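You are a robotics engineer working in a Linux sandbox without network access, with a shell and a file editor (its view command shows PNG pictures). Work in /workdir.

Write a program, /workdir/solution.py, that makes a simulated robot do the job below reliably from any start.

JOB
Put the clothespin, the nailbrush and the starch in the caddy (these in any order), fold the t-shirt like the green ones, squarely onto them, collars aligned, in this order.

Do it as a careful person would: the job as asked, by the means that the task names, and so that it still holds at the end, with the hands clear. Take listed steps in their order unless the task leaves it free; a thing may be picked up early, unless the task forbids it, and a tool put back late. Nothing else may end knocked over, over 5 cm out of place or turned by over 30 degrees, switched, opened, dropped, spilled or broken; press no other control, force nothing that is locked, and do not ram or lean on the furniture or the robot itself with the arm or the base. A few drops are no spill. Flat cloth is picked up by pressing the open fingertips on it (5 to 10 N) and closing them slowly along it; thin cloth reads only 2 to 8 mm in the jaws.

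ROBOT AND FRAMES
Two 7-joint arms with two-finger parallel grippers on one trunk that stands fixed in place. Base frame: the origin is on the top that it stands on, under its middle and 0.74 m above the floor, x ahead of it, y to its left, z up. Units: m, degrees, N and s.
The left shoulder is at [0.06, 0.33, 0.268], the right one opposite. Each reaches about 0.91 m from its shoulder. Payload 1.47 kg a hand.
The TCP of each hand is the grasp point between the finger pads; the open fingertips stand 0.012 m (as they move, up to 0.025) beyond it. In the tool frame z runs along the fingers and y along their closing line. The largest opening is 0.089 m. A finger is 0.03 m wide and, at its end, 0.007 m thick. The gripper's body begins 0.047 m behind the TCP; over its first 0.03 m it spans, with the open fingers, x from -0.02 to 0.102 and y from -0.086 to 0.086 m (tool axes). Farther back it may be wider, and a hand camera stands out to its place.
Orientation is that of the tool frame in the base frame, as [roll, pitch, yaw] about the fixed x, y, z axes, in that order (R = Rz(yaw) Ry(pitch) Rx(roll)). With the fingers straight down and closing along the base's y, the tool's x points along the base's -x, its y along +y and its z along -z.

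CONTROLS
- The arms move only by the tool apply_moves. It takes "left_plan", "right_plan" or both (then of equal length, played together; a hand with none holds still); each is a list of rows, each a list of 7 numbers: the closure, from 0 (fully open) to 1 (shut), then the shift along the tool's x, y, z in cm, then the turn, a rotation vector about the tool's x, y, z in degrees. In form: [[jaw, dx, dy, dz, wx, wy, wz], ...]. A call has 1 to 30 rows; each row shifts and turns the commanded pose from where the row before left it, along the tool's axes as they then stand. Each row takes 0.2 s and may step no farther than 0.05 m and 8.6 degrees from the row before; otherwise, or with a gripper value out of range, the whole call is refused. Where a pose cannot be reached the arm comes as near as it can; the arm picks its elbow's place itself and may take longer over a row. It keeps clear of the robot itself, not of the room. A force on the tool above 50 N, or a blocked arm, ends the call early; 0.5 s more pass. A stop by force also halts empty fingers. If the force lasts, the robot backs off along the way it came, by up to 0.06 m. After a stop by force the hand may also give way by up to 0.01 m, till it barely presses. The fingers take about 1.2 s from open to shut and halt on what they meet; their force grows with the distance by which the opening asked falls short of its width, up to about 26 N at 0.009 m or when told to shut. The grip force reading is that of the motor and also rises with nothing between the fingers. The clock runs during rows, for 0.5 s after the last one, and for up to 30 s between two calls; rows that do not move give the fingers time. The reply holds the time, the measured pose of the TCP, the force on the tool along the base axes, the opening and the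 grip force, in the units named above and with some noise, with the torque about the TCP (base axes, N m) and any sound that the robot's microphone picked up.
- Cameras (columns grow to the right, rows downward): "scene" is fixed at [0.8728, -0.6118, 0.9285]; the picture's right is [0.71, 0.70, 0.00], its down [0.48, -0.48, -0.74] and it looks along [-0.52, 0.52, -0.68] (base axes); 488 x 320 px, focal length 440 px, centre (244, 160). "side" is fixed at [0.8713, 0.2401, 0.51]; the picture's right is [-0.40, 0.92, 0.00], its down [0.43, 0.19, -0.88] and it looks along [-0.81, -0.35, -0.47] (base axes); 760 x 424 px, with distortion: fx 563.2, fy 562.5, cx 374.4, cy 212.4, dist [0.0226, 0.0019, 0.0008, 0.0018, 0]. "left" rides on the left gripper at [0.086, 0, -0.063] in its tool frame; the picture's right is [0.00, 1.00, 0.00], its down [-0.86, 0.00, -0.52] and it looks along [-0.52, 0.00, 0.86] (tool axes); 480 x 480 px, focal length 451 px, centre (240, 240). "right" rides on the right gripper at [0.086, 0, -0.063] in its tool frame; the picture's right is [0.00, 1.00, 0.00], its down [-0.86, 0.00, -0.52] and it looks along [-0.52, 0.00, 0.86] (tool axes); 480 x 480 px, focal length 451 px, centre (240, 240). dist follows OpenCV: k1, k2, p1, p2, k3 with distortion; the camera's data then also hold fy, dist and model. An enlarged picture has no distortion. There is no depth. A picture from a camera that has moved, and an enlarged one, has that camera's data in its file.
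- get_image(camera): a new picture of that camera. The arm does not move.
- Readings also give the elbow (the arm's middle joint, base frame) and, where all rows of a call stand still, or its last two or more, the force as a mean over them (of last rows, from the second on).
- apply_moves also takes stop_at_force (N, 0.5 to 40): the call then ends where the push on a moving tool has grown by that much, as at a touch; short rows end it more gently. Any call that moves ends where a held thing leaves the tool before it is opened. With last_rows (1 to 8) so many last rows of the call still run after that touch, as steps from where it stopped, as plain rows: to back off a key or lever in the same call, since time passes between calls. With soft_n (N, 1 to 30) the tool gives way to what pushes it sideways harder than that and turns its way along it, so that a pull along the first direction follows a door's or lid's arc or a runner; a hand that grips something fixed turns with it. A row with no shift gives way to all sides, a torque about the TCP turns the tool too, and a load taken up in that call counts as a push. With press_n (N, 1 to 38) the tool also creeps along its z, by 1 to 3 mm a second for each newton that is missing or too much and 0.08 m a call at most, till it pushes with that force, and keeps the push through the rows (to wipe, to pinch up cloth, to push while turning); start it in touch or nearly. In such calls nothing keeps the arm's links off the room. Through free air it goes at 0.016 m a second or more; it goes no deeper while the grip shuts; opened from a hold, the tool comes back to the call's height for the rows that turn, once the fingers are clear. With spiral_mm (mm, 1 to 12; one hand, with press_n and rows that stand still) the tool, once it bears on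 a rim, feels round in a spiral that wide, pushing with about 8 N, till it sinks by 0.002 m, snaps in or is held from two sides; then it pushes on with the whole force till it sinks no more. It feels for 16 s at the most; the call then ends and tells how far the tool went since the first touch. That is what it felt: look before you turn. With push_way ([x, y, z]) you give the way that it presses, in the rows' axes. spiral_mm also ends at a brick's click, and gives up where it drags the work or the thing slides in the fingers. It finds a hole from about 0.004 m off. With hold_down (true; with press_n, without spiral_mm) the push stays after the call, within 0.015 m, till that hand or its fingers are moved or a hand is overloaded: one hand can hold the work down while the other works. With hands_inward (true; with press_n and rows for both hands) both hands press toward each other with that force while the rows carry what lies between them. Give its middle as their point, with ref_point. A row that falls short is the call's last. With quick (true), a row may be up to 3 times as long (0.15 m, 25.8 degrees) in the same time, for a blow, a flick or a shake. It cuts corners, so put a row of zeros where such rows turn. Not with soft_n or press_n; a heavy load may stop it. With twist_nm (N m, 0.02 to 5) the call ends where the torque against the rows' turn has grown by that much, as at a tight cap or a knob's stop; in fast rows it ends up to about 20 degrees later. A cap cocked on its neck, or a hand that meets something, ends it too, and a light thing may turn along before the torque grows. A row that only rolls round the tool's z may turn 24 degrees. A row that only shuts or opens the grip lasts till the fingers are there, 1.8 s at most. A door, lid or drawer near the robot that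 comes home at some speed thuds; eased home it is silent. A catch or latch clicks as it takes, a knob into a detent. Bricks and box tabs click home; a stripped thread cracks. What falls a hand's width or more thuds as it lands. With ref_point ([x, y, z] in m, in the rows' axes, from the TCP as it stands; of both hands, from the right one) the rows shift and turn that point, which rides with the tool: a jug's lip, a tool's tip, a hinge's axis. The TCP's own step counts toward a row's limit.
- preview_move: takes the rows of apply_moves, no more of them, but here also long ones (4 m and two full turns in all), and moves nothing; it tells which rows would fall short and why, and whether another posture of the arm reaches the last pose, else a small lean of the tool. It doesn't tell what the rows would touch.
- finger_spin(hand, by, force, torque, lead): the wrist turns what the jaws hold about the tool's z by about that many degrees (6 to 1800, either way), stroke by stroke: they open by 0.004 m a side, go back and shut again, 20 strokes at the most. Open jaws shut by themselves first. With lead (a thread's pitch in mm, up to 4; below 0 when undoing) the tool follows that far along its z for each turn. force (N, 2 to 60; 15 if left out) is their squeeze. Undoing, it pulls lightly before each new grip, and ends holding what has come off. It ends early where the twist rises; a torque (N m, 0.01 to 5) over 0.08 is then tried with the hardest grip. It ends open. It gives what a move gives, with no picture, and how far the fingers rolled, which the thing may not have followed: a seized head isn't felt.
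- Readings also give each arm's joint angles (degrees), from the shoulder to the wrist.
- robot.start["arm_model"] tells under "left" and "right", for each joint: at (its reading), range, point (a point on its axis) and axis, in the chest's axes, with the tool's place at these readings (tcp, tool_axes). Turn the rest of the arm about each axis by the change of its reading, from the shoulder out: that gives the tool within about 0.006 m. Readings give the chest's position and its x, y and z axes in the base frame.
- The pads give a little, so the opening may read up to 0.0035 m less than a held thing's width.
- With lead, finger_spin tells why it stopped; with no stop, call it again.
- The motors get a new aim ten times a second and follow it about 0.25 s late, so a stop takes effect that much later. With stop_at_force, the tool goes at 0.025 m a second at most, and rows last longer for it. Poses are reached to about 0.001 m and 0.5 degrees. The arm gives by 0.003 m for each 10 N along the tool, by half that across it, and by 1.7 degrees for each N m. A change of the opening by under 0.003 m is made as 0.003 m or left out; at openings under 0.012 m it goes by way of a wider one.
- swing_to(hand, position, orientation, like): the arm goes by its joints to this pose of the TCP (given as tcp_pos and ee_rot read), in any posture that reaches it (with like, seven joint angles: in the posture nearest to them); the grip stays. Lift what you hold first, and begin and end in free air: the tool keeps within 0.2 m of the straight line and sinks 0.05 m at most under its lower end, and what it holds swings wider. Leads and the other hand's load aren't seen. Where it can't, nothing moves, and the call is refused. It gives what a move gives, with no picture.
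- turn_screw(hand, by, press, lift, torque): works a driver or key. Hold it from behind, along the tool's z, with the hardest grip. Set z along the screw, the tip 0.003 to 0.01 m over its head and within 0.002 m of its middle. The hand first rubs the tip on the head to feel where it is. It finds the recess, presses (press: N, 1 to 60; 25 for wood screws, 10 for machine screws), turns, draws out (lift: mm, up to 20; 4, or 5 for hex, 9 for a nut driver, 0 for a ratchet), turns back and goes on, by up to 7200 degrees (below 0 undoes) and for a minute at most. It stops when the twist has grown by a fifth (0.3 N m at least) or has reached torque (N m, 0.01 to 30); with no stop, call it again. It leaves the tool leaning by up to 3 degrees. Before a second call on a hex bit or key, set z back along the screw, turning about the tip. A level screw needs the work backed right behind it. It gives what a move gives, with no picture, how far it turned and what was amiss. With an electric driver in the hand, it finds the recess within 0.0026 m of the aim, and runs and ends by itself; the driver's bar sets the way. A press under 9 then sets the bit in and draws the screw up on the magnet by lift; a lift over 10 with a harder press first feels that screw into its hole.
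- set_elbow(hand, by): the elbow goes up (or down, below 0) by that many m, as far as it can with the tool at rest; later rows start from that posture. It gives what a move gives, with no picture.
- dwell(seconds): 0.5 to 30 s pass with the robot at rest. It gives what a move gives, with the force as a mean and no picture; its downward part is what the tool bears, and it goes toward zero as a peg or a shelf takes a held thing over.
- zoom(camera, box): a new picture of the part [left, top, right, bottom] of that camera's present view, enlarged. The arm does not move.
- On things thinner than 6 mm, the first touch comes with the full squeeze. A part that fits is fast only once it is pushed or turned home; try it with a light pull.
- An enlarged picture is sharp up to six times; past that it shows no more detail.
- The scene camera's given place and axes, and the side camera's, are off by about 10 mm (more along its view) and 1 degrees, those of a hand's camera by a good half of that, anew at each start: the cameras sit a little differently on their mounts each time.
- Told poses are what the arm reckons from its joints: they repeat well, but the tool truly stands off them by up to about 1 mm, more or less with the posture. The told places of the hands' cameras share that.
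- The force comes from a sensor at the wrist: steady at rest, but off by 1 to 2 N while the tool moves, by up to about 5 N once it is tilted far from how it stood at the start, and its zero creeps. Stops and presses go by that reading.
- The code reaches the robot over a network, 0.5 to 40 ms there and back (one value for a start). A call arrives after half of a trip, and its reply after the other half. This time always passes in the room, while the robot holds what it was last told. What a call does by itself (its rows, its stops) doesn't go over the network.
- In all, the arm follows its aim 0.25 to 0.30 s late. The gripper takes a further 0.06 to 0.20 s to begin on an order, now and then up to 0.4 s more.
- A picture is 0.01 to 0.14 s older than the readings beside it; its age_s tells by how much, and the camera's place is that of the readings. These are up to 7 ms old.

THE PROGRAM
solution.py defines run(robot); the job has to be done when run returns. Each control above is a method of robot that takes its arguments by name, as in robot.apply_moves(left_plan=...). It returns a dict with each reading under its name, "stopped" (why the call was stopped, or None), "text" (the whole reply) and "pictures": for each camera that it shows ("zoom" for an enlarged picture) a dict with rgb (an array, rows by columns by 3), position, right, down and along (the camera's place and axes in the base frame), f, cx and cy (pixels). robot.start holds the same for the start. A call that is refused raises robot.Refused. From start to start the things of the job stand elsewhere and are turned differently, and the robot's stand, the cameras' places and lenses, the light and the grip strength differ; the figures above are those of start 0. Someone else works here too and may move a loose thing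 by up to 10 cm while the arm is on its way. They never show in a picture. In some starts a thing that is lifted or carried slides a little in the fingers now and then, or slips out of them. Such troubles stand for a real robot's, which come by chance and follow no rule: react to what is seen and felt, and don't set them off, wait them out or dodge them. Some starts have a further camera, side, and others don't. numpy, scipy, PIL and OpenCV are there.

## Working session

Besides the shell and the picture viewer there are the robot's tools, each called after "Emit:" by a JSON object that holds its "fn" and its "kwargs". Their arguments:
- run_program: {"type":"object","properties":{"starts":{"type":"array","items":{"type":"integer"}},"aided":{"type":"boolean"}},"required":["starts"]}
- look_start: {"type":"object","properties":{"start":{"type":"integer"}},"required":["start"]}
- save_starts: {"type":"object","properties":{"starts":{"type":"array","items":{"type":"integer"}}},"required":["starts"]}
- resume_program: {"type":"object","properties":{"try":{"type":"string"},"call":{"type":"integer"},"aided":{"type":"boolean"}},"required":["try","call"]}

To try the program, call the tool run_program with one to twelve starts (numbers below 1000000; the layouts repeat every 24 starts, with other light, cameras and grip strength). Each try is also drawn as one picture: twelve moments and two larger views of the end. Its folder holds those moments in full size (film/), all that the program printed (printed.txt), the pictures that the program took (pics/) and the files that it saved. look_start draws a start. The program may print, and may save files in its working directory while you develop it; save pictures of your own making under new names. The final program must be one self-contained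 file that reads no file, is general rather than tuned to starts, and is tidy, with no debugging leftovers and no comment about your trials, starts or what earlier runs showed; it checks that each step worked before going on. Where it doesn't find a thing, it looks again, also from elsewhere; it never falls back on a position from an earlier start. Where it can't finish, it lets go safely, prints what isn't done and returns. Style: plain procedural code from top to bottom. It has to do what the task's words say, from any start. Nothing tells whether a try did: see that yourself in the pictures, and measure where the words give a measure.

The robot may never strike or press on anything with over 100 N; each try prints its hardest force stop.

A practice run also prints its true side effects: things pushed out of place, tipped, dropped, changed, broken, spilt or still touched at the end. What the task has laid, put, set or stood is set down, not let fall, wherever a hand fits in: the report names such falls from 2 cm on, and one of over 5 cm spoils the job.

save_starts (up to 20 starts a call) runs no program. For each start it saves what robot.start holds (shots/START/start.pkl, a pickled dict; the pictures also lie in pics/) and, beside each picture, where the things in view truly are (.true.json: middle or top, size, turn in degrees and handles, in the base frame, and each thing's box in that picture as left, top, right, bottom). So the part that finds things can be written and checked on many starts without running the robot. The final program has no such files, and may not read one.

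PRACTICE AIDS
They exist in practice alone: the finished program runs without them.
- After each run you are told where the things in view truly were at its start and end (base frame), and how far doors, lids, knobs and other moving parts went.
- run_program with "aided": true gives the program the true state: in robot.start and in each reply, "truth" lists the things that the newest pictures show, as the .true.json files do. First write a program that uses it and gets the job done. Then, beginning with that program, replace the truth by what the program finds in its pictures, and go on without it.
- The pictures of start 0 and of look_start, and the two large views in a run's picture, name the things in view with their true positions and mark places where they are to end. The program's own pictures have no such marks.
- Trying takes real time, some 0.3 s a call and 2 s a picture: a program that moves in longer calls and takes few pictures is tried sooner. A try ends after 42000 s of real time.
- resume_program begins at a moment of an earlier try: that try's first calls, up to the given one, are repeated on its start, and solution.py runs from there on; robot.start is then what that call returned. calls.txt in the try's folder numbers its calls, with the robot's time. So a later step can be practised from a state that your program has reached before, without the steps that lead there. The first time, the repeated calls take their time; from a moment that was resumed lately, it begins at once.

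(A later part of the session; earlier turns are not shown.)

View /workdir/view/a.png

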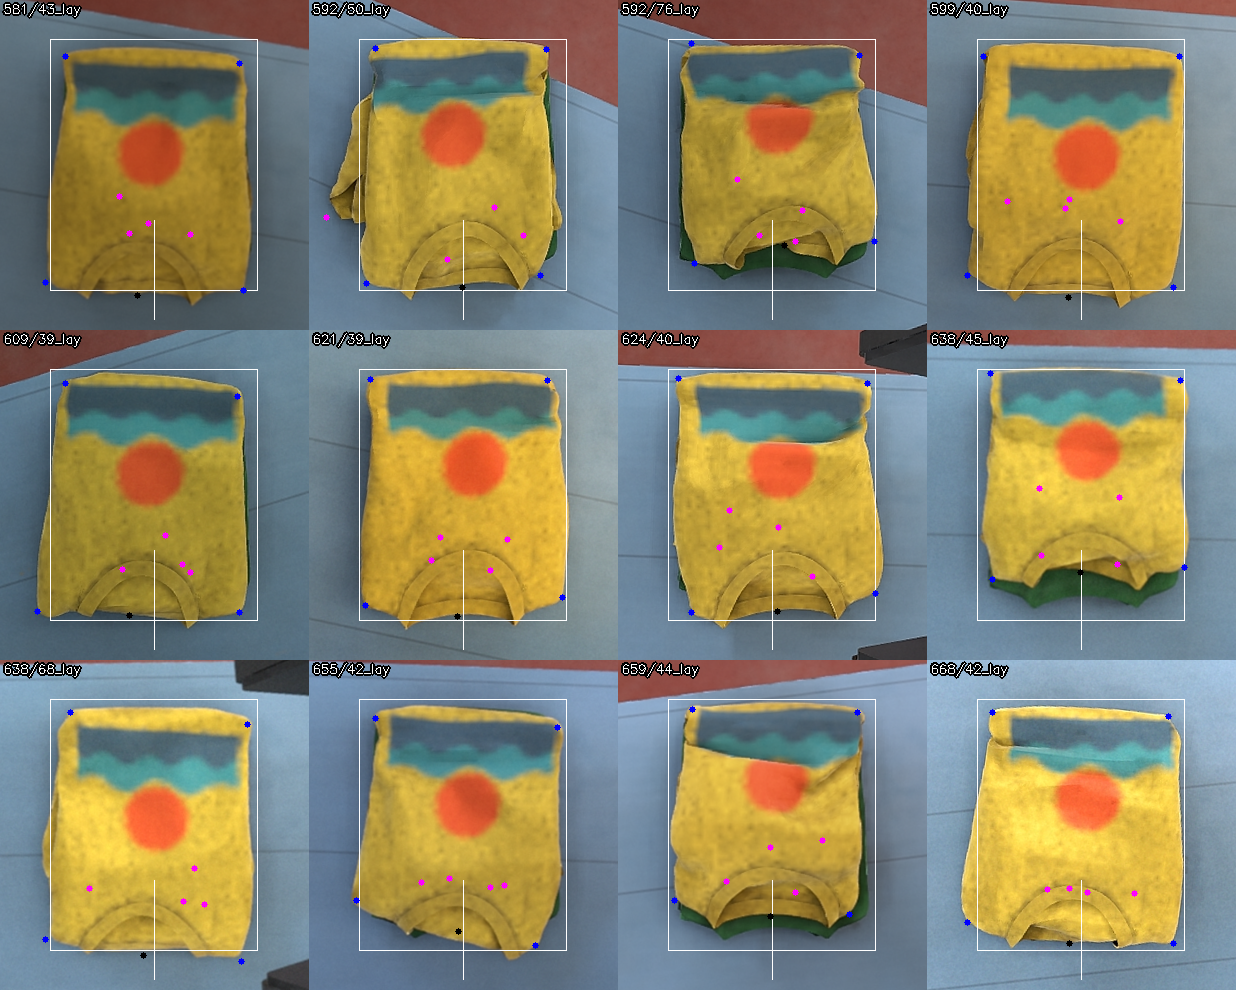

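```bash
cd /workdir && ./tres.py 5 '013_*/*_lay_left' '012_*/*_lay_left' | cut -c1-200; diff src_013/g_pile.py src/g_pile.py | grep -A12 -B3 "gather\|hang\b" | head -60; diff src_013/f_cloth.py src/f_cloth.py | grep -i "crease\|0.237\|landings"
```

```text
133/39_lay     seen [-113  -88  123  108] corners [[108, -73], [88, 107], [-109, 76], [-107, -82]] neck [112.   4.] top 0.08 mid [-11.   3.]
158/40_lay     seen [-108  -97  127   99] corners [[108, -100], [103, 94], [-97, 88], [-100, -86]] neck [121.  -4.] top 0.075 mid [-2.  0.]
185/44_lay     seen [-107 -100  125   96] corners [[113, 82], [-98, 75], [-96, -82], [112, -97]] neck [119.  -4.] top 0.079 mid [ 1. -1.]
210/40_lay     seen [-114 -102  129   89] corners [[123, 83], [-103, 69], [-101, -86], [110, -90]] neck [124.  -4.] top 0.078 mid [-3. -4.]
28/44_lay      seen [-112  -96  129  103] corners [[115, -81], [107, 100], [-103, 80], [-103, -87]] neck [121.   3.] top 0.076 mid [-4.  1.]
286/39_lay     seen [-108 -106  123   91] corners [[100, -105], [106, 76], [-96, 84], [-101, -82]] neck [117. -12.] top 0.082 mid [-6. -3.]
56/41_lay      seen [-113  -99  129   96] corners [[113, -91], [112, 82], [-103, 70], [-102, -79]] neck [121.  -7.] top 0.079 mid [-4.  0.]
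82/41_lay      seen [-113 -106  129  104] corners [[108, -94], [108, 103], [-93, 88], [-110, -83]] neck [122. -17.] top 0.08 mid [-2.  1.]
126/44_lay     seen [-107  -94  129  112] corners [[109, -86], [107, 97], [-99, 86], [-94, -94]] neck [122.  10.] top 0.08 mid [-2.  5.]
151/48_lay     seen [-100 -104  131  113] corners [[128, -62], [100, 107], [-88, 96], [-81, -83]] neck [122.  31.] top 0.082 mid [4. 6.]
177/43_lay     seen [-105 -101  116   93] corners [[95, 85], [-91, 94], [-101, -88], [106, -76]] neck [104. -22.] top 0.092 mid [-3. -0.]
204/42_lay     seen [-103  -97  127  107] corners [[114, -99], [102, 94], [-93, 92], [-96, -89]] neck [121.   7.] top 0.081 mid [-1.  1.]
231/41_lay     seen [-109  -94  126  101] corners [[116, -69], [105, 96], [-100, 85], [-96, -85]] neck [122.  20.] top 0.085 mid [-4.  2.]
256/43_lay     seen [-119  -93  131  102] corners [[117, -85], [87, 101], [-110, 73], [-102, -88]] neck [115.  14.] top 0.082 mid [-12.  -0.]
285/41_lay     seen [-108  -83  127  112] corners [[118, -83], [108, 106], [-101, 88], [-100, -77]] neck [123.  31.] top 0.079 mid [1. 7.]
289/42_lay     seen [-104  -97  126  104] corners [[112, -93], [109, 82], [-89, 89], [-90, -88]] neck [121.  -5.] top 0.081 mid [-4. -2.]
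312/43_lay     seen [-109  -98  128  106] corners [[106, -82], [95, 109], [-97, 89], [-95, -85]] neck [121.  24.] top 0.078 mid [-4.  4.]
75/41_lay      seen [-106  -99  132  105] corners [[119, -77], [110, 96], [-100, 77], [-95, -95]] neck [124.   9.] top 0.08 mid [1. 1.]
---
>     pinch({hand: pinch_pose(hand, placed(frame, (0.012, across)), 0.014, frame[2] + 270, 0.044, tilt)
102,103c114,115
<     hang = length - V["gather"]
<     end = np.append(placed(state["pile"]["frame"], (0.102 + length / 2 - hang, 0)), state["pile"]["frame"][2] % 360 - 181.8)
---
>     hang = length - 0.034
>     end = np.append(placed(state["pile"]["frame"], (0.099 + length / 2 - hang, 0)), state["pile"]["frame"][2] % 360 - 181.8)
120c132
<     """What is amiss with the shirt on the pile, or None, and its outline."""
---
>     """What is amiss with the shirt on the pile, or None."""
123c135
<     outline = shirt_outline(view, PILE_TOP + 0.016)
---
>     outline = shirt_outline(view, PILE_TOP + 0.016, bridge=0.045)
126c138
<         return "its front does not show", outline
---
>         return "the t-shirt's front does not show on the pile"
<             landings[hand] = placed(frame, (2 * (local[:, 0].max() - 0.245) - point[0], point[1]))
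>             landings[hand] = placed(frame, (2 * (local[:, 0].max() - 0.237) - point[0], point[1]))
```

View /workdir/view/a.png

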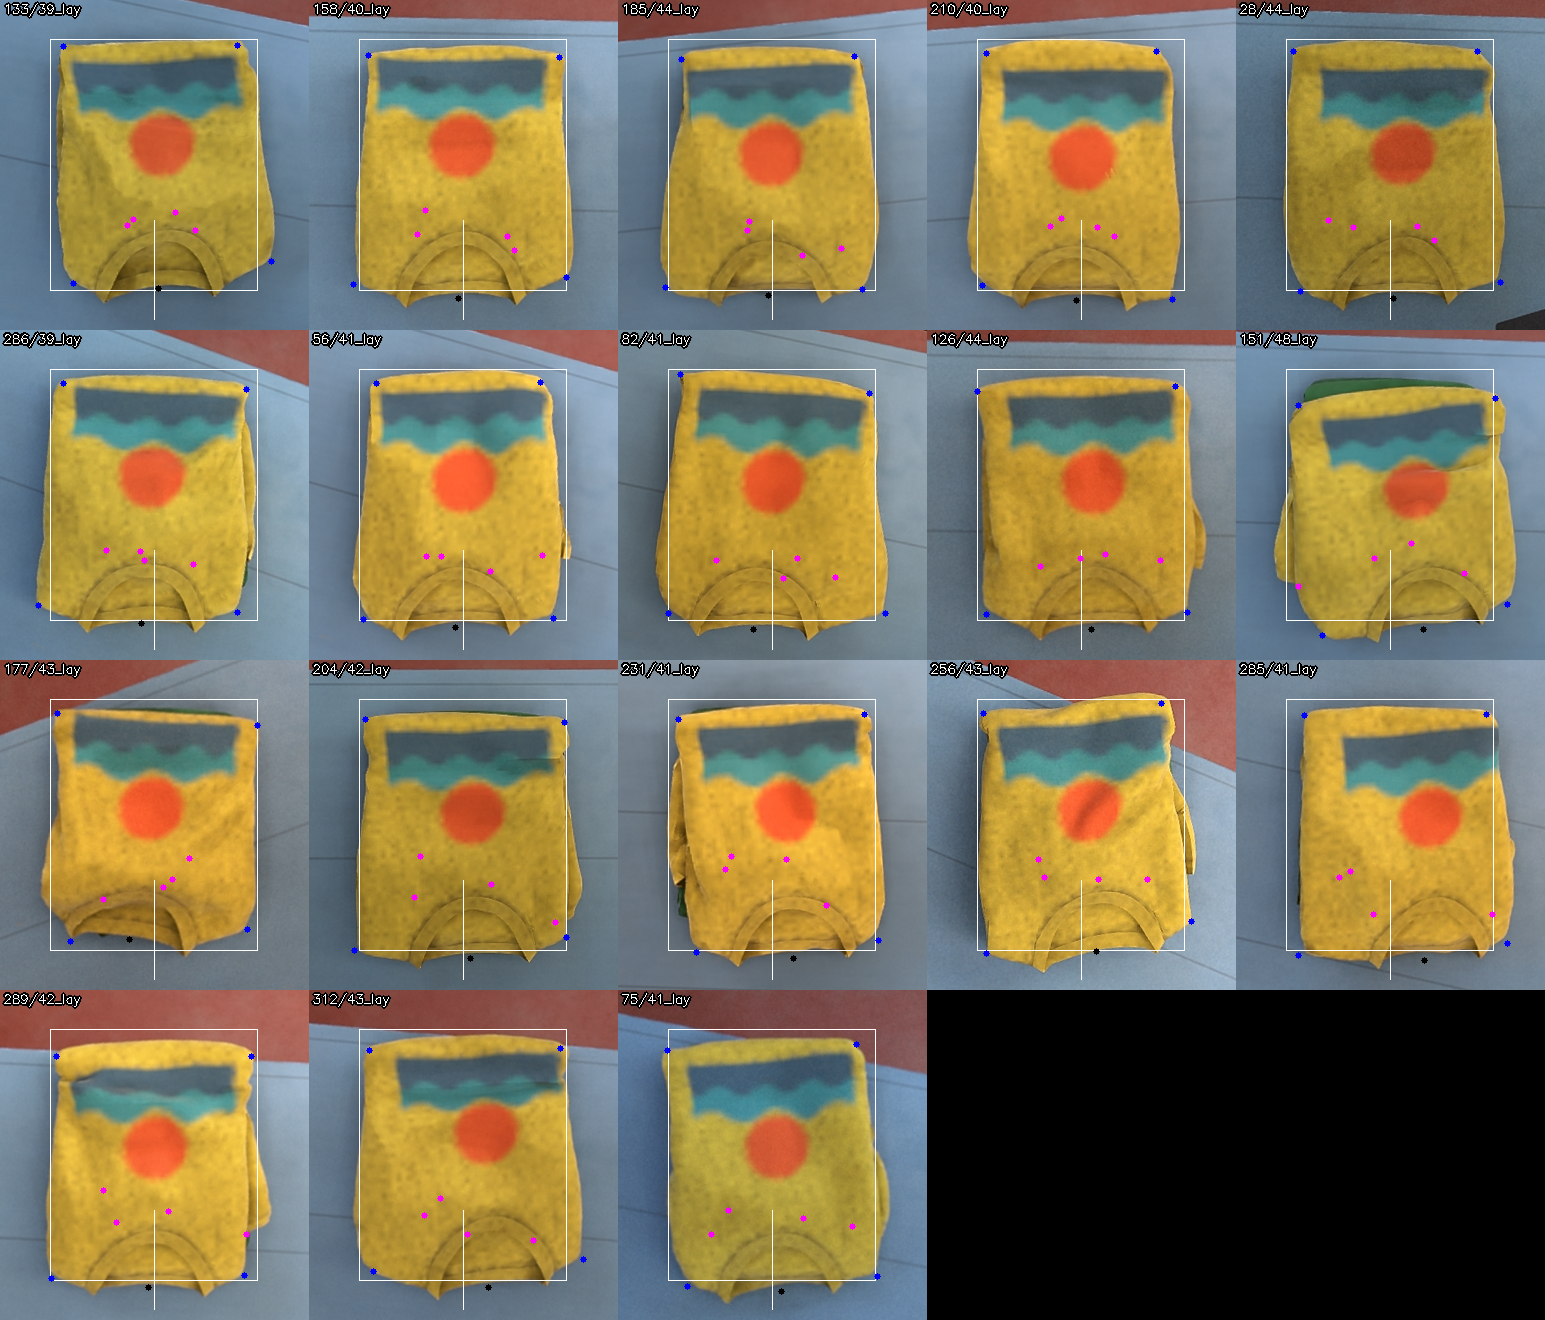

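```bash
cd /workdir && cat src_013/x013.py; diff src_013/g_pile.py src/g_pile.py | grep -B2 -A6 "pinch(" ; diff src_013/f_cloth.py src/f_cloth.py | grep "arcs = {near"; for d in runs/013_start{133,158,185,210,28,286,56,82} runs/014_*; do echo "== $d $(head -1 $d/log.txt | cut -c1-150)"; grep -E "^bundle|^lay|^corner" $d/log.txt | tr '\n' ' '; echo; grep -E "^  \[lay\] rows" $d/log.txt | sed -n '1,40p' | grep -E "g[1-9]" | head -3 | cut -c1-230; done
```

```text
def variants(robot):
    keep_truth(robot.start); k = startno() // 24 % 12; state["t0"] = time.time()
    V.update(limit=4800, redo=False, hem=(0.078, 0.086)[k % 2])
    V.update([dict(inset=0.013, jaws=0.046, gather=0.035), dict(inset=0.009, jaws=0.038, gather=0.03)][k // 2 % 2])
    log(k, V)
>             failed.append(kind)
99c111
<     pinch({hand: pinch_pose(hand, placed(frame, (V["inset"], across)), 0.014, frame[2] + 270, V["jaws"], tilt)
---
>     pinch({hand: pinch_pose(hand, placed(frame, (0.012, across)), 0.014, frame[2] + 270, 0.044, tilt)
102,103c114,115
<     hang = length - V["gather"]
<     end = np.append(placed(state["pile"]["frame"], (0.102 + length / 2 - hang, 0)), state["pile"]["frame"][2] % 360 - 181.8)
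---
>     hang = length - 0.034
>     end = np.append(placed(state["pile"]["frame"], (0.099 + length / 2 - hang, 0)), state["pile"]["frame"][2] % 360 - 181.8)
<         arcs = {near: (hem - (0, INSET), (0.06, 2 * V["hem"] - hem[1] + INSET)),
>         arcs = {near: (hem - (0, INSET), (0.06, 2 * 0.082 - hem[1] + INSET)),
== runs/013_start133 5 {'limit': 4800, 'redo': False, 'hem': 0.086, 'inset': 0.013, 'jaws': 0.046, 'gather': 0.035}
corner [0.014 0.051] corner [ 0.013 -0.052] bundle 0.225 0.188 0.869 lay [0.287 0.025 0.846] 0.221 [ 0.449  0.317 10.822] 
  [lay] rows 3 t 310.5 real 122 l [0.302, 0.092, 0.01] [271, 1, -8] F[1.2, 0.5, 7.0] o0.0082 g28.3 e0.08 r [0.302, -0.043, 0.011] [271, 0, 12] F[0.2, -0.4, 6.2] o0.0075 g28.0 e0.11 
  [lay] rows 15 t 314.2 real 222 l [0.249, 0.351, 0.265] [281, -17, -10] F[-0.1, -0.8, -0.5] o0.0075 g28.2 e-0.07 r [0.273, 0.212, 0.264] [281, -3, 12] F[0.3, 0.9, 0.8] o0.0075 g27.8 e0.16 
  [lay] rows 13 t 317.6 real 172 l [0.437, 0.386, 0.058] [281, -26, -13] F[-0.7, -1.2, 0.4] o0.0075 g27.8 e0.20 r [0.463, 0.249, 0.06] [281, -19, 21] F[-0.4, 1.2, 1.2] o0.0071 g27.6 e0.30 
== runs/013_start158 6 {'limit': 4800, 'redo': False, 'hem': 0.078, 'inset': 0.009, 'jaws': 0.038, 'gather': 0.03}
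corner [0.011 0.041] corner [ 0.014 -0.046] bundle 0.219 0.181 0.909 lay [0.286 0.018 1.   ] 0.218 [ 0.477  0.293 -0.557] 
  [lay] rows 3 t 334.8 real 119 l [0.295, 0.086, 0.009] [271, 0, -8] F[-0.4, 0.7, 7.5] o0.0055 g28.2 e0.08 r [0.298, -0.049, 0.01] [271, 0, 12] F[0.1, 0.7, 7.3] o0.0059 g28.4 e0.10 
  [lay] rows 15 t 339.1 real 175 l [0.285, 0.364, 0.269] [269, -9, -9] F[0.2, -0.7, 0.2] o0.0051 g28.0 e-0.08 r [0.282, 0.224, 0.267] [270, 0, 12] F[-0.1, 0.2, 0.2] o0.0055 g28.1 e0.17 
  [lay] rows 13 t 343.0 real 152 l [0.477, 0.364, 0.057] [269, -28, -7] F[-0.3, -1.4, 1.3] o0.0051 g27.9 e0.23 r [0.476, 0.223, 0.057] [269, -20, 22] F[-0.5, 0.2, 1.2] o0.0051 g28.0 e0.32 
== runs/013_start185 7 {'limit': 4800, 'redo': False, 'hem': 0.086, 'inset': 0.009, 'jaws': 0.038, 'gather': 0.03}
corner [0.015 0.049] corner [ 0.01 -0.05] bundle 0.221 0.181 0.886 lay [0.284 0.037 5.899] 0.219 [ 0.483  0.331 -6.78 ] 
  [lay] rows 1 t 339.9 real 11 l [0.286, 0.108, 0.127] [276, 1, -8] F[0.2, 0.1, 0.2] o0.046 g1.8 e-0.10 
  [lay] rows 3 t 347.4 real 154 l [0.288, 0.106, 0.01] [276, 1, -8] F[1.1, 1.3, 7.4] o0.006 g27.2 e0.04 r [0.301, -0.029, 0.01] [276, -1, 12] F[0.1, -0.8, 6.4] o0.0047 g27.0 e0.12 
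  [lay] rows 15 t 351.8 real 175 l [0.298, 0.421, 0.271] [263, -1, -8] F[0.1, -0.3, 0.0] o0.0052 g27.1 e-0.08 r [0.282, 0.284, 0.268] [263, 1, 12] F[0.2, -0.4, -0.6] o0.0044 g26.9 e0.18 
== runs/013_start210 8 {'limit': 4800, 'redo': False, 'hem': 0.078, 'inset': 0.013, 'jaws': 0.046, 'gather': 0.035}
corner [0.017 0.049] corner [ 0.009 -0.044] bundle 0.229 0.177 0.912 lay [ 0.28   0.043 -0.464] 0.228 [ 0.475  0.323 -5.267] 
  [lay] rows 3 t 330.8 real 130 l [0.294, 0.11, 0.008] [270, 0, -8] F[-2.0, 0.7, 7.4] o0.0073 g28.3 e0.05 r [0.294, -0.024, 0.01] [270, 0, 12] F[-0.9, -0.7, 7.4] o0.0067 g28.4 e0.12 
  [lay] rows 15 t 335.1 real 175 l [0.285, 0.41, 0.273] [265, -7, -10] F[-0.7, -0.3, -0.8] o0.0067 g27.7 e-0.06 r [0.272, 0.271, 0.271] [264, 1, 12] F[-0.2, 0.6, -0.5] o0.0064 g27.7 e0.17 
  [lay] rows 14 t 339.3 real 210 l [0.482, 0.392, 0.059] [265, -28, -6] F[-0.9, -0.6, -0.1] o0.0067 g28.1 e0.24 r [0.468, 0.254, 0.057] [265, -20, 24] F[-1.5, 0.9, 0.7] o0.0064 g27.3 e0.30 
== runs/013_start28 1 {'limit': 4800, 'redo': False, 'hem': 0.086, 'inset': 0.013, 'jaws': 0.046, 'gather': 0.035}
corner [0.013 0.059] corner [ 0.013 -0.06 ] bundle 0.229 0.18 0.905 lay [0.28  0.023 2.709] 0.227 [0.469 0.308 0.108] 
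  [lay] rows 3 t 333.4 real 156 l [0.29, 0.091, 0.009] [273, 1, -8] F[-1.6, 0.8, 5.9] o0.0077 g28.2 e0.07 r [0.298, -0.044, 0.011] [272, 0, 12] F[-0.5, -1.3, 7.0] o0.0072 g27.9 e0.11 
  [lay] rows 15 t 337.8 real 179 l [0.272, 0.377, 0.272] [270, -12, -10] F[-0.7, -1.2, -0.4] o0.0072 g28.0 e-0.07 r [0.272, 0.237, 0.271] [270, 0, 12] F[0.2, 0.8, -0.4] o0.0067 g28.1 e0.17 
  [lay] rows 14 t 341.3 real 179 l [0.469, 0.379, 0.058] [270, -28, -8] F[-1.3, -1.3, 0.9] o0.0072 g27.6 e0.23 r [0.469, 0.238, 0.059] [270, -21, 22] F[-1.0, 1.2, 1.7] o0.0067 g27.9 e0.31 
== runs/013_start286 11 {'limit': 4800, 'redo': False, 'hem': 0.086, 'inset': 0.009, 'jaws': 0.038, 'gather': 0.03}
corner [0.015 0.047] corner [ 0.012 -0.051] bundle 0.218 0.18 0.904 lay [0.286 0.009 1.998] 0.217 [ 0.461  0.339 18.677] 
  [lay] rows 3 t 311.7 real 122 l [0.294, 0.077, 0.008] [272, 1, -8] F[-1.0, 1.8, 9.0] o0.0068 g24.0 e0.09 r [0.299, -0.058, 0.01] [272, 0, 12] F[0.1, -0.3, 6.9] o0.0065 g23.3 e0.10 
  [lay] rows 15 t 316.0 real 228 l [0.255, 0.343, 0.267] [289, -16, -9] F[0.7, -0.5, -1.8] o0.0061 g24.0 e-0.08 r [0.302, 0.209, 0.266] [289, -4, 11] F[-0.1, 1.9, -0.5] o0.0058 g23.6 e0.18 
  [lay] rows 13 t 319.3 real 172 l [0.439, 0.406, 0.059] [289, -24, -17] F[0.8, -1.7, -1.3] o0.0061 g23.2 e0.20 r [0.483, 0.272, 0.059] [289, -13, 27] F[-0.8, 3.1, 1.4] o0.0058 g24.0 e0.30 
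== runs/013_start56 2 {'limit': 4800, 'redo': False, 'hem': 0.078, 'inset': 0.009, 'jaws': 0.038, 'gather': 0.03}
corner [0.016 0.048] corner [ 0.011 -0.045] bundle 0.223 0.173 0.905 lay [0.283 0.023 2.825] 0.222 [ 0.463  0.344 14.946] 
  [lay] rows 3 t 315.0 real 107 l [0.291, 0.091, 0.01] [273, 1, -8] F[1.4, -0.7, 7.6] o0.0052 g25.7 e0.07 r [0.297, -0.044, 0.011] [273, 0, 12] F[-0.3, -0.2, 7.0] o0.0048 g25.8 e0.10 
  [lay] rows 15 t 319.4 real 233 l [0.255, 0.361, 0.271] [285, -16, -10] F[0.7, -0.8, 0.7] o0.0048 g25.7 e-0.07 r [0.29, 0.224, 0.272] [285, -3, 12] F[-0.3, 0.8, 0.1] o0.0043 g25.9 e0.17 
  [lay] rows 14 t 322.7 real 165 l [0.444, 0.412, 0.057] [285, -25, -15] F[-0.2, -1.4, 1.6] o0.0048 g26.2 e0.21 r [0.482, 0.277, 0.059] [285, -14, 27] F[-0.8, 1.7, 1.0] o0.0043 g25.7 e0.30 
== runs/013_start82 3 {'limit': 4800, 'redo': False, 'hem': 0.086, 'inset': 0.009, 'jaws': 0.038, 'gather': 0.03}
corner [0.014 0.053] corner [ 0.011 -0.057] bundle 0.222 0.186 0.896 lay [0.283 0.021 2.318] 0.221 [0.451 0.32  9.931] 
  [lay] rows 3 t 318.9 real 122 l [0.292, 0.09, 0.01] [272, 1, -8] F[1.2, 0.7, 7.5] o0.0064 g28.0 e0.07 r [0.296, -0.046, 0.011] [272, 0, 12] F[-0.4, -1.1, 7.1] o0.0044 g27.7 e0.10 
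  [lay] rows 15 t 322.6 real 140 l [0.246, 0.356, 0.271] [280, -17, -10] F[0.0, 0.0, -0.1] o0.006 g28.4 e-0.08 r [0.269, 0.216, 0.272] [280, -2, 12] F[-0.4, 0.0, 0.2] o0.0044 g27.3 e0.16 
  [lay] rows 14 t 326.1 real 169 l [0.439, 0.39, 0.058] [280, -26, -13] F[-0.3, 0.4, 0.2] o0.006 g28.3 e0.21 r [0.464, 0.252, 0.059] [280, -19, 22] F[-0.9, -0.7, 1.2] o0.004 g28.2 e0.31 
== runs/014_start581 0 {'limit': 13500, 'redo': True, 'keep': True}
corner [0.013 0.05 ] corner [ 0.013 -0.052] bundle 0.215 0.172 0.91 lay [0.292 0.031 4.821] 0.214 [0.476 0.334 8.873] corner [0.016 0.048] corner [ 0.012 -0.051] bundle 0.207 0.165 0.916 
  [lay] rows 3 t 363.4 real 208 l [0.3, 0.099, 0.008] [275, 1, -8] F[-0.2, 1.1, 7.4] o0.0065 g28.1 e0.07 r [0.312, -0.035, 0.012] [275, -1, 12] F[-0.2, -0.8, 6.4] o0.0047 g27.9 e0.12 
  [lay] rows 15 t 367.8 real 274 l [0.281, 0.376, 0.259] [279, -11, -10] F[0.3, -1.5, -0.3] o0.0061 g28.2 e-0.07 r [0.304, 0.236, 0.26] [279, -2, 12] F[-0.2, 1.4, 1.0] o0.0043 g27.6 e0.18 
  [lay] rows 12 t 370.9 real 194 l [0.466, 0.404, 0.058] [279, -26, -13] F[-0.2, -1.6, 0.7] o0.0061 g27.9 e0.22 r [0.486, 0.265, 0.058] [279, -16, 27] F[-0.4, 2.2, 2.7] o0.0043 g28.1 e0.31 
== runs/014_start592 0 {'limit': 13500, 'redo': True, 'keep': True}
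corner [0.011 0.036] corner [ 0.006 -0.059] bundle 0.445 0.162 0.88 corner [0.013 0.036] corner [ 0.009 -0.059] bundle 0.445 0.162 0.882 corner [0.014 0.037] corner [ 0.008 -0.058] bundle 0.219 0.185 0.824 lay [ 0.282 -0.01   5.626] 0.218 [ 0.448  0.331 22.034] corner [0.015 0.042] corner [ 0.014 -0.05 ] bundle 0.209 0.172 0.913 lay [2.890e-01 2.000e-03 2.133e+00] 0.207 [ 0.457  0.32  17.447] 
  [lay] rows 3 t 388.9 real 187 l [0.289, 0.059, 0.01] [276, 1, -8] F[-0.6, 0.9, 7.0] o0.0051 g28.3 e0.09 r [0.303, -0.076, 0.01] [276, -1, 12] F[-0.1, -0.6, 6.1] o0.0075 g27.8 e0.09 
  [lay] rows 15 t 392.6 real 212 l [0.247, 0.326, 0.265] [292, -18, -7] F[0.6, -0.2, -0.4] o0.0051 g27.3 e-0.09 r [0.298, 0.196, 0.262] [292, -4, 11] F[-0.7, 0.5, 0.1] o0.0072 g28.1 e0.18 
  [lay] rows 13 t 395.9 real 201 l [0.422, 0.397, 0.057] [292, -23, -18] F[-0.4, -1.4, 2.1] o0.0051 g28.2 e0.19 r [0.474, 0.267, 0.058] [292, -15, 23] F[-1.3, 1.2, 1.2] o0.0072 g27.7 e0.30 
== runs/014_start599 0 {'limit': 13500, 'redo': True, 'keep': True}
corner [0.014 0.058] corner [ 0.011 -0.058] bundle 0.222 0.192 0.891 lay [0.29  0.008 1.065] 0.22 [0.461 0.284 2.311] 
  [lay] rows 3 t 335.6 real 136 l [0.302, 0.076, 0.01] [271, 1, -8] F[-0.2, 0.2, 7.0] o0.0063 g28.1 e0.09 r [0.305, -0.059, 0.012] [271, 0, 12] F[-0.3, -2.2, 7.0] o0.0076 g27.9 e0.10 
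  [lay] rows 15 t 340.0 real 240 l [0.267, 0.347, 0.267] [272, -15, -9] F[0.2, -1.4, 0.5] o0.0061 g28.1 e-0.07 r [0.271, 0.205, 0.266] [272, -1, 12] F[0.6, 0.1, 0.3] o0.0076 g27.5 e0.15 
  [lay] rows 13 t 343.2 real 266 l [0.458, 0.355, 0.057] [272, -28, -9] F[-0.7, -0.9, 1.6] o0.0063 g28.1 e0.22 r [0.464, 0.214, 0.059] [273, -23, 18] F[-0.8, -0.3, 2.0] o0.0076 g28.4 e0.31 
== runs/014_start603 1 {'limit': 13500, 'redo': True, 'keep': True}

== runs/014_start609 1 {'limit': 13500, 'redo': True, 'keep': True}
corner [0.014 0.05 ] corner [ 0.012 -0.054] bundle 0.209 0.178 0.898 lay [ 0.289 -0.016  3.669] 0.209 [  0.465   0.27  -18.662] 
  [lay] rows 3 t 310.8 real 170 l [0.298, 0.053, 0.009] [273, 1, -8] F[0.6, 0.6, 7.4] o0.0064 g23.5 e0.11 r [0.306, -0.082, 0.009] [274, -1, 12] F[-1.3, -0.3, 7.6] o0.0077 g23.6 e0.09 
  [lay] rows 19 t 315.9 real 274 l [0.316, 0.395, 0.255] [252, -3, -7] F[-0.2, -1.0, -0.1] o0.0064 g24.3 e-0.08 r [0.272, 0.261, 0.255] [251, 4, 11] F[0.3, 0.9, -0.3] o0.0068 g23.9 e0.19 
  [lay] rows 12 t 319.7 real 317 l [0.487, 0.336, 0.059] [251, -29, 1] F[-0.1, -1.0, 0.3] o0.0064 g23.5 e0.24 r [0.442, 0.204, 0.058] [251, -22, 20] F[0.0, 0.2, 1.3] o0.0068 g23.9 e0.32 
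== runs/014_start621 1 {'limit': 13500, 'redo': True, 'keep': True}
corner [0.015 0.05 ] corner [ 0.01  -0.049] bundle 0.212 0.18 0.885 lay [ 3.470e-01 -4.000e-03  4.327e+00] 0.211 [ 0.449  0.304 11.064] 
  [lay] rows 3 t 298.7 real 168 l [0.356, 0.064, 0.008] [274, 1, -8] F[-0.2, 2.0, 6.7] o0.0077 g21.4 e0.14 r [0.365, -0.07, 0.01] [275, 0, 12] F[0.2, 0.1, 6.9] o0.0077 g16.4 e0.14 
  [lay] rows 15 t 303.1 real 272 l [0.257, 0.337, 0.256] [281, -16, -8] F[0.4, 0.7, -0.7] o0.0072 g22.5 e-0.09 r [0.285, 0.2, 0.256] [281, -3, 12] F[0.2, 0.6, -0.2] o0.0072 g15.7 e0.14 
  [lay] rows 12 t 306.1 real 209 l [0.435, 0.373, 0.057] [281, -26, -13] F[-0.1, 1.2, 0.0] o0.0072 g21.5 e0.21 r [0.462, 0.235, 0.06] [281, -19, 21] F[-1.4, 1.6, 1.7] o0.0072 g15.3 e0.30 
== runs/014_start624 2 {'limit': 13500, 'redo': True, 'keep': True}
corner [0.013 0.05 ] corner [ 0.013 -0.055] bundle 0.219 0.182 0.903 lay [0.284 0.012 3.221] 0.218 [0.446 0.283 0.175] 
  [lay] rows 3 t 333.2 real 143 l [0.294, 0.079, 0.01] [273, 1, -8] F[-0.4, -1.0, 7.2] o0.0068 g28.3 e0.08 r [0.302, -0.055, 0.011] [273, -1, 12] F[0.2, -1.1, 7.2] o0.0081 g27.7 e0.10 
  [lay] rows 15 t 337.6 real 273 l [0.257, 0.353, 0.265] [270, -15, -10] F[0.0, -1.7, 0.5] o0.0065 g28.0 e-0.08 r [0.258, 0.212, 0.263] [270, -1, 12] F[0.1, 0.8, -0.3] o0.0075 g28.2 e0.15 
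  [lay] rows 13 t 340.8 real 244 l [0.446, 0.354, 0.058] [270, -28, -8] F[-1.0, -1.5, 1.7] o0.0065 g27.8 e0.21 r [0.447, 0.213, 0.059] [270, -24, 17] F[-0.7, 0.7, 0.9] o0.0075 g27.2 e0.31 
== runs/014_start636 2 {'limit': 13500, 'redo': True, 'keep': True}

== runs/014_start638 2 {'limit': 13500, 'redo': True, 'keep': True}
corner [0.015 0.048] corner [ 0.011 -0.052] bundle 0.205 0.185 0.876 lay [0.314 0.027 0.566] 0.197 [ 0.464  0.306 -0.604] corner [0.01  0.057] corner [ 0.013 -0.057] bundle 0.22 0.177 0.901 lay [0.287 0.02  2.568] 0.218 [ 0.459  0.297 -1.686] 
  [lay] rows 3 t 349.4 real 199 l [0.327, 0.094, 0.008] [271, 0, -8] F[0.2, 0.1, 8.2] o0.0084 g24.5 e0.11 r [0.33, -0.04, 0.012] [270, 0, 12] F[0.9, -0.1, 7.8] o0.0087 g28.0 e0.13 
  [lay] rows 15 t 353.8 real 302 l [0.296, 0.378, 0.242] [269, -6, -9] F[0.1, -0.9, -0.7] o0.0081 g23.9 e-0.08 r [0.292, 0.237, 0.238] [270, 0, 12] F[0.3, 1.0, 0.0] o0.0084 g26.7 e0.17 
  [lay] rows 10 t 356.6 real 215 l [0.465, 0.376, 0.058] [269, -28, -8] F[-0.8, -0.6, -0.4] o0.0075 g23.2 e0.23 r [0.463, 0.237, 0.061] [269, -21, 22] F[-2.4, 0.8, 3.6] o0.0084 g27.4 e0.31 
== runs/014_start655 3 {'limit': 13500, 'redo': False, 'keep': True, 'bias': -1.3}
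corner [0.014 0.046] corner [ 0.011 -0.051] bundle 0.21 0.183 0.863 lay [0.316 0.024 3.485] 0.199 [0.456 0.295 0.022] 
  [lay] rows 3 t 338.8 real 198 l [0.325, 0.092, 0.007] [274, 1, -8] F[-0.6, 0.9, 8.8] o0.0068 g22.7 e0.11 r [0.332, -0.041, 0.009] [274, -1, 12] F[-0.6, -1.7, 7.5] o0.0088 g27.6 e0.13 
  [lay] rows 15 t 343.1 real 279 l [0.284, 0.365, 0.246] [270, -9, -9] F[0.6, -0.8, 0.6] o0.0064 g21.7 e-0.08 r [0.287, 0.225, 0.243] [270, 0, 12] F[0.0, 0.2, 0.1] o0.0084 g27.9 e0.15 
  [lay] rows 10 t 346.4 real 269 l [0.457, 0.366, 0.059] [270, -28, -8] F[1.1, -1.6, 1.4] o0.0064 g21.9 e0.22 r [0.456, 0.225, 0.057] [270, -23, 19] F[-0.6, 0.7, 1.7] o0.0084 g27.2 e0.29 
== runs/014_start659 3 {'limit': 13500, 'redo': False, 'keep': True, 'bias': -1.3}
corner [0.01  0.053] corner [ 0.013 -0.055] bundle 0.213 0.176 0.884 lay [0.303 0.041 2.557] 0.204 [ 0.472  0.326 -8.461] 
  [lay] rows 3 t 380.1 real 169 l [0.315, 0.109, 0.007] [273, 0, -8] F[0.3, 0.6, 9.0] o0.0076 g21.4 e0.09 r [0.32, -0.025, 0.009] [272, 0, 12] F[-1.3, -1.2, 7.0] o0.0072 g27.7 e0.13 
  [lay] rows 15 t 384.5 real 279 l [0.308, 0.42, 0.251] [262, -1, -8] F[0.2, -1.2, -0.3] o0.0072 g19.3 e-0.07 r [0.287, 0.282, 0.249] [262, 1, 12] F[-1.2, 0.6, -0.9] o0.0068 g27.8 e0.18 
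  [lay] rows 11 t 388.2 real 310 l [0.48, 0.395, 0.058] [261, -29, -3] F[0.4, -1.6, 0.8] o0.0068 g18.8 e0.24 r [0.463, 0.257, 0.06] [261, -19, 26] F[-1.6, 1.1, 0.4] o0.0068 g28.2 e0.30 
== runs/014_start668 3 {'limit': 13500, 'redo': False, 'keep': True, 'bias': -1.3}
corner [0.012 0.037] corner [ 0.01  -0.048] bundle 0.217 0.196 0.87 lay [0.352 0.009 3.335] 0.211 [ 0.448  0.304 -6.892] 
  [lay] rows 1 t 369.9 real 21 l [0.36, 0.079, 0.126] [273, 0, -8] F[0.1, 0.0, -0.2] o0.0476 g1.7 e0.03 
  [lay] rows 3 t 378.3 real 188 l [0.363, 0.077, 0.008] [273, 1, -8] F[2.0, 0.7, 7.6] o0.008 g26.8 e0.14 r [0.37, -0.057, 0.012] [273, 0, 12] F[0.0, -0.1, 7.8] o0.0056 g27.6 e0.15 
  [lay] rows 19 t 383.4 real 327 l [0.275, 0.396, 0.257] [263, -10, -11] F[0.0, -1.3, -0.6] o0.0071 g24.4 e-0.08 r [0.26, 0.256, 0.257] [263, 1, 12] F[-0.1, 2.4, -0.2] o0.0052 g27.8 e0.16 
```

```bash
cd /workdir && cat tstage.py crop.py show.py
```

```text
#!/usr/bin/env python3
# tstage.py cols px 'glob'... : crops aligned with the shirt's sides; prints truth in that frame
import sys
from off import *
from mont import mont
ns=prog('a_head.py','b_move.py','c_see.py','e_shapes.py'); globals().update(ns)
ims=[];N=[]; S=float(sys.argv[2]); hx,hy=map(float,sys.argv[3].split(','))
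for f in [f for p in sys.argv[4:] for f in sorted(glob.glob('runs/'+p+'.pkl'))]:
    d=f.rsplit('/',1)[0]
    for g in sorted(glob.glob(d+'/0[1-4]_*left.pkl')): viewof(ns,g)
    v=viewof(ns,f); t=v['truth']['yellow t-shirt']; o=shirt_outline(v,.01); p=evenly(o,.002)
    best=None
    for a in np.arange(-25,25,.25):
        l=in_frame(np.array([0,0,a]),p); s0,s1=l[:,0].min(),l[:,0].max(); m=(l[:,0]>s0+.02)&(l[:,0]<s1-.05); c=(l[m,1].max()+l[m,1].min())/2
        A,B=l[m&(l[:,1]>c),1],l[m&(l[:,1]<c),1]; e=np.abs(A-np.median(A)).mean()+np.abs(B-np.median(B)).mean()
        if best is None or e<best[0]: best=(e,a,(s0+s1)/2,(np.median(A)+np.median(B))/2,np.median(A)-np.median(B),s1-s0)
    _,a,s,c,w,L=best; fr=np.array([*placed(np.array([0,0,a]),(s,c)),a]); l=in_frame(fr,p)
    X,Y=np.arange(hx,-hx,-1/S),np.arange(hy,-hy,-1/S)
    P=placed(fr,np.dstack(np.meshgrid(X,Y,indexing='ij')).reshape(-1,2)); c,ax=camera(v); r=(np.c_[P,np.full(len(P),.01)]-c)@ax; px=np.float32(r[:,:2]/r[:,2:]*v['f']+239.5).reshape(len(X),len(Y),2)
    im=cv2.remap(v['rgb'],px,None,cv2.INTER_CUBIC)[...,::-1].copy(); q=lambda p:(int((hy-p[1])*S),int((hx-p[0])*S))
    O=in_frame(fr,np.array(t['own_corners'])[:,:2]); K=in_frame(fr,np.array([t['neck'][:2]]))[0]
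    for p_ in O: cv2.circle(im,q(p_),3,(255,0,255),-1)
    cv2.circle(im,q(K),3,(0,0,0),-1); cv2.line(im,q((hx,0)),q((hx-.04,0)),(255,255,255),1)
    e=l[(l[:,0]<0)&(np.abs(l[:,1])<.07)]; sk=np.degrees(np.polyfit(e[:,1],e[:,0],1)[0])
    print(f.split('start')[1][:-9].ljust(14),'ang',a,'w',round(w*1000),'L',round(L*1000),'ext',(np.r_[l[:,1].min(),l[:,1].max()]*1000).round(),'near-edge skew',round(sk,1),'neck',(K*1000).round(),'top',t['top_z'],'own',(O*1000).round().astype(int).tolist())
    ims.append(im); N.append(f.split('start')[1][:-9])
mont(ims,'view/a.png',int(sys.argv[1]),None,N)
#!/usr/bin/env python3
# crop.py cols scale(px/m) glob... : top-down rectified crops round the shirt (x down? no: x up)
import sys
from off import *
from mont import mont
ns=prog('a_head.py','b_move.py','c_see.py','e_shapes.py'); globals().update(ns)
ims=[];N=[]; S=float(sys.argv[2]); hx,hy=map(float,sys.argv[3].split(','))
for f in [f for p in sys.argv[4:] for f in sorted(glob.glob('runs/'+p+'.pkl'))]:
    for g in sorted(glob.glob(f.rsplit('/',1)[0]+'/0[1-4]_*'+f.split('_')[-1])): viewof(ns,g)
    v=viewof(ns,f); o=shirt_outline(v)
    if o is None: continue
    m=(o.min(0)+o.max(0))/2; X,Y=np.arange(hx,-hx,-1/S),np.arange(hy,-hy,-1/S)
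    G=m+np.dstack(np.meshgrid(X,Y,indexing='ij')).reshape(-1,2); c,ax=camera(v); r=(np.c_[G,np.full(len(G),.006)]-c)@ax; px=np.float32(r[:,:2]/r[:,2:]*v['f']+239.5).reshape(len(X),len(Y),2)
    im=cv2.remap(v['rgb'],px,None,cv2.INTER_CUBIC)[...,::-1].copy(); ims.append(im); N.append(f.split('start')[1][:-4].replace('_left',''))
mont(ims,'view/a.png',int(sys.argv[1]),None,N); print(len(ims))
#!/usr/bin/env python3
# usage: show.py out cols width pattern...   (patterns relative to runs/)
import sys,glob,pickle,cv2,numpy as np
from mont import mont
def img(f):
    r=pickle.load(open(f,'rb')); return np.ascontiguousarray(list(r['pictures'].values())[0]['rgb'][...,::-1])
def square(i,w):
    s=w/max(i.shape[:2]); return cv2.resize(i,None,fx=s,fy=s,interpolation=cv2.INTER_AREA if s<1 else cv2.INTER_CUBIC)
if __name__=='__main__':
    fs=[f for p in sys.argv[4:] for f in sorted(glob.glob('runs/'+p+'.pkl'))]
    mont([square(img(f),int(sys.argv[3])) for f in fs],'view/'+sys.argv[1]+'.png',int(sys.argv[2]),None,[f.split('start')[1][:-4] for f in fs]); print(len(fs))
```

```bash
cd /workdir && ./tstage.py 6 850 0.135,0.125 '013_*/*_cross_left' '014_*/*_cross_left' | cut -c1-190
```

```text
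133/32_cross   ang -1.75 w 182 L 221 ext [-92.  92.] near-edge skew -2.2 neck [100.   9.] top 0.043 own [[70, 9], [79, 23], [34, -17], [32, 11]]
158/32_cross   ang 2.25 w 176 L 221 ext [-91.  90.] near-edge skew 1.1 neck [98.  1.] top 0.038 own [[80, -15], [55, 70], [17, -46], [12, 44]]
185/36_cross   ang 6.25 w 174 L 223 ext [-89.  89.] near-edge skew -1.1 neck [100.   2.] top 0.045 own [[67, 3], [60, 0], [23, -46], [15, 46]]
210/32_cross   ang 0.0 w 172 L 229 ext [-88.  88.] near-edge skew 0.4 neck [105.  -6.] top 0.045 own [[55, 16], [44, -4], [32, -50], [18, -4]]
28/36_cross    ang 2.25 w 177 L 229 ext [-90.  90.] near-edge skew -1.6 neck [104.   0.] top 0.038 own [[69, -5], [69, 19], [27, -22], [13, 43]]
286/32_cross   ang 1.5 w 176 L 217 ext [-89.  91.] near-edge skew -0.9 neck [99.  1.] top 0.043 own [[81, -11], [70, 17], [28, 2], [34, 8]]
311/32_cross   ang 2.0 w 180 L 225 ext [-92.  93.] near-edge skew -1.2 neck [103.   2.] top 0.053 own [[77, 3], [27, 32], [31, -38], [18, 41]]
56/34_cross    ang 3.0 w 170 L 223 ext [-86.  86.] near-edge skew -1.7 neck [100.   0.] top 0.04 own [[82, -50], [54, 2], [25, -38], [8, 50]]
82/34_cross    ang 1.25 w 181 L 222 ext [-93.  93.] near-edge skew -1.8 neck [102.   2.] top 0.04 own [[66, 6], [69, 14], [8, -57], [32, 4]]
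581/34_cross   ang 4.0 w 168 L 215 ext [-86.  85.] near-edge skew -2.5 neck [97.  3.] top 0.038 own [[87, 5], [75, -2], [26, -1], [5, 32]]
581/57_cross   ang 1.75 w 161 L 207 ext [-83.  82.] near-edge skew 1.1 neck [99. -7.] top 0.051 own [[83, 1], [97, 17], [23, 63], [23, -56]]
592/41_cross   ang 3.0 w 152 L 444 ext [-78.  82.] near-edge skew -4.4 neck [212.   4.] top 0.037 own [[-204, -6], [-180, 79], [153, -29], [139, -25]]
592/42_cross   ang 3.0 w 152 L 444 ext [-78.  82.] near-edge skew -0.4 neck [212.   4.] top 0.037 own [[-204, -6], [-180, 79], [153, -29], [139, -25]]
592/43_cross   ang 5.5 w 162 L 222 ext [-83.  98.] near-edge skew 2.0 neck [98. -6.] top 0.042 own [[91, -24], [79, 96], [38, -36], [27, -34]]
592/69_cross   ang 0.75 w 168 L 210 ext [-84.  88.] near-edge skew -2.5 neck [93.  5.] top 0.043 own [[93, 1], [68, 0], [40, -20], [13, 31]]
599/32_cross   ang 0.25 w 186 L 221 ext [-96.  97.] near-edge skew -1.4 neck [100.   5.] top 0.047 own [[55, -2], [61, 42], [21, -4], [-1, 9]]
609/32_cross   ang 5.5 w 169 L 216 ext [-86.  86.] near-edge skew 2.1 neck [99. -3.] top 0.043 own [[96, -8], [83, -2], [12, -53], [-10, -13]]
621/32_cross   ang 4.75 w 172 L 214 ext [-88.  88.] near-edge skew -0.3 neck [93. -0.] top 0.04 own [[85, 3], [82, 10], [16, -48], [17, 21]]
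624/32_cross   ang 2.0 w 176 L 218 ext [-90.  90.] near-edge skew 0.1 neck [99.  6.] top 0.043 own [[89, -16], [69, 24], [19, 1], [17, 38]]
638/37_cross   ang -1.0 w 179 L 206 ext [-91.  91.] near-edge skew -4.6 neck [90.  4.] top 0.043 own [[100, -3], [92, 33], [1, -30], [-3, 39]]
638/60_cross   ang 3.5 w 171 L 219 ext [-88.  88.] near-edge skew 0.6 neck [100.  -7.] top 0.042 own [[72, -6], [71, 23], [-5, -33], [43, -35]]
655/35_cross   ang 5.25 w 178 L 206 ext [-91.  92.] near-edge skew 0.0 neck [91. -6.] top 0.043 own [[83, -17], [67, -4], [14, 17], [19, -21]]
659/35_cross   ang 4.0 w 173 L 209 ext [-88.  88.] near-edge skew 0.9 neck [96.  1.] top 0.039 own [[96, -6], [95, 9], [2, -49], [24, 6]]
668/33_cross   ang 8.0 w 187 L 217 ext [-95.  96.] near-edge skew 0.6 neck [100. -12.] top 0.039 own [[79, -30], [52, -3], [35, -30], [24, 17]]
```

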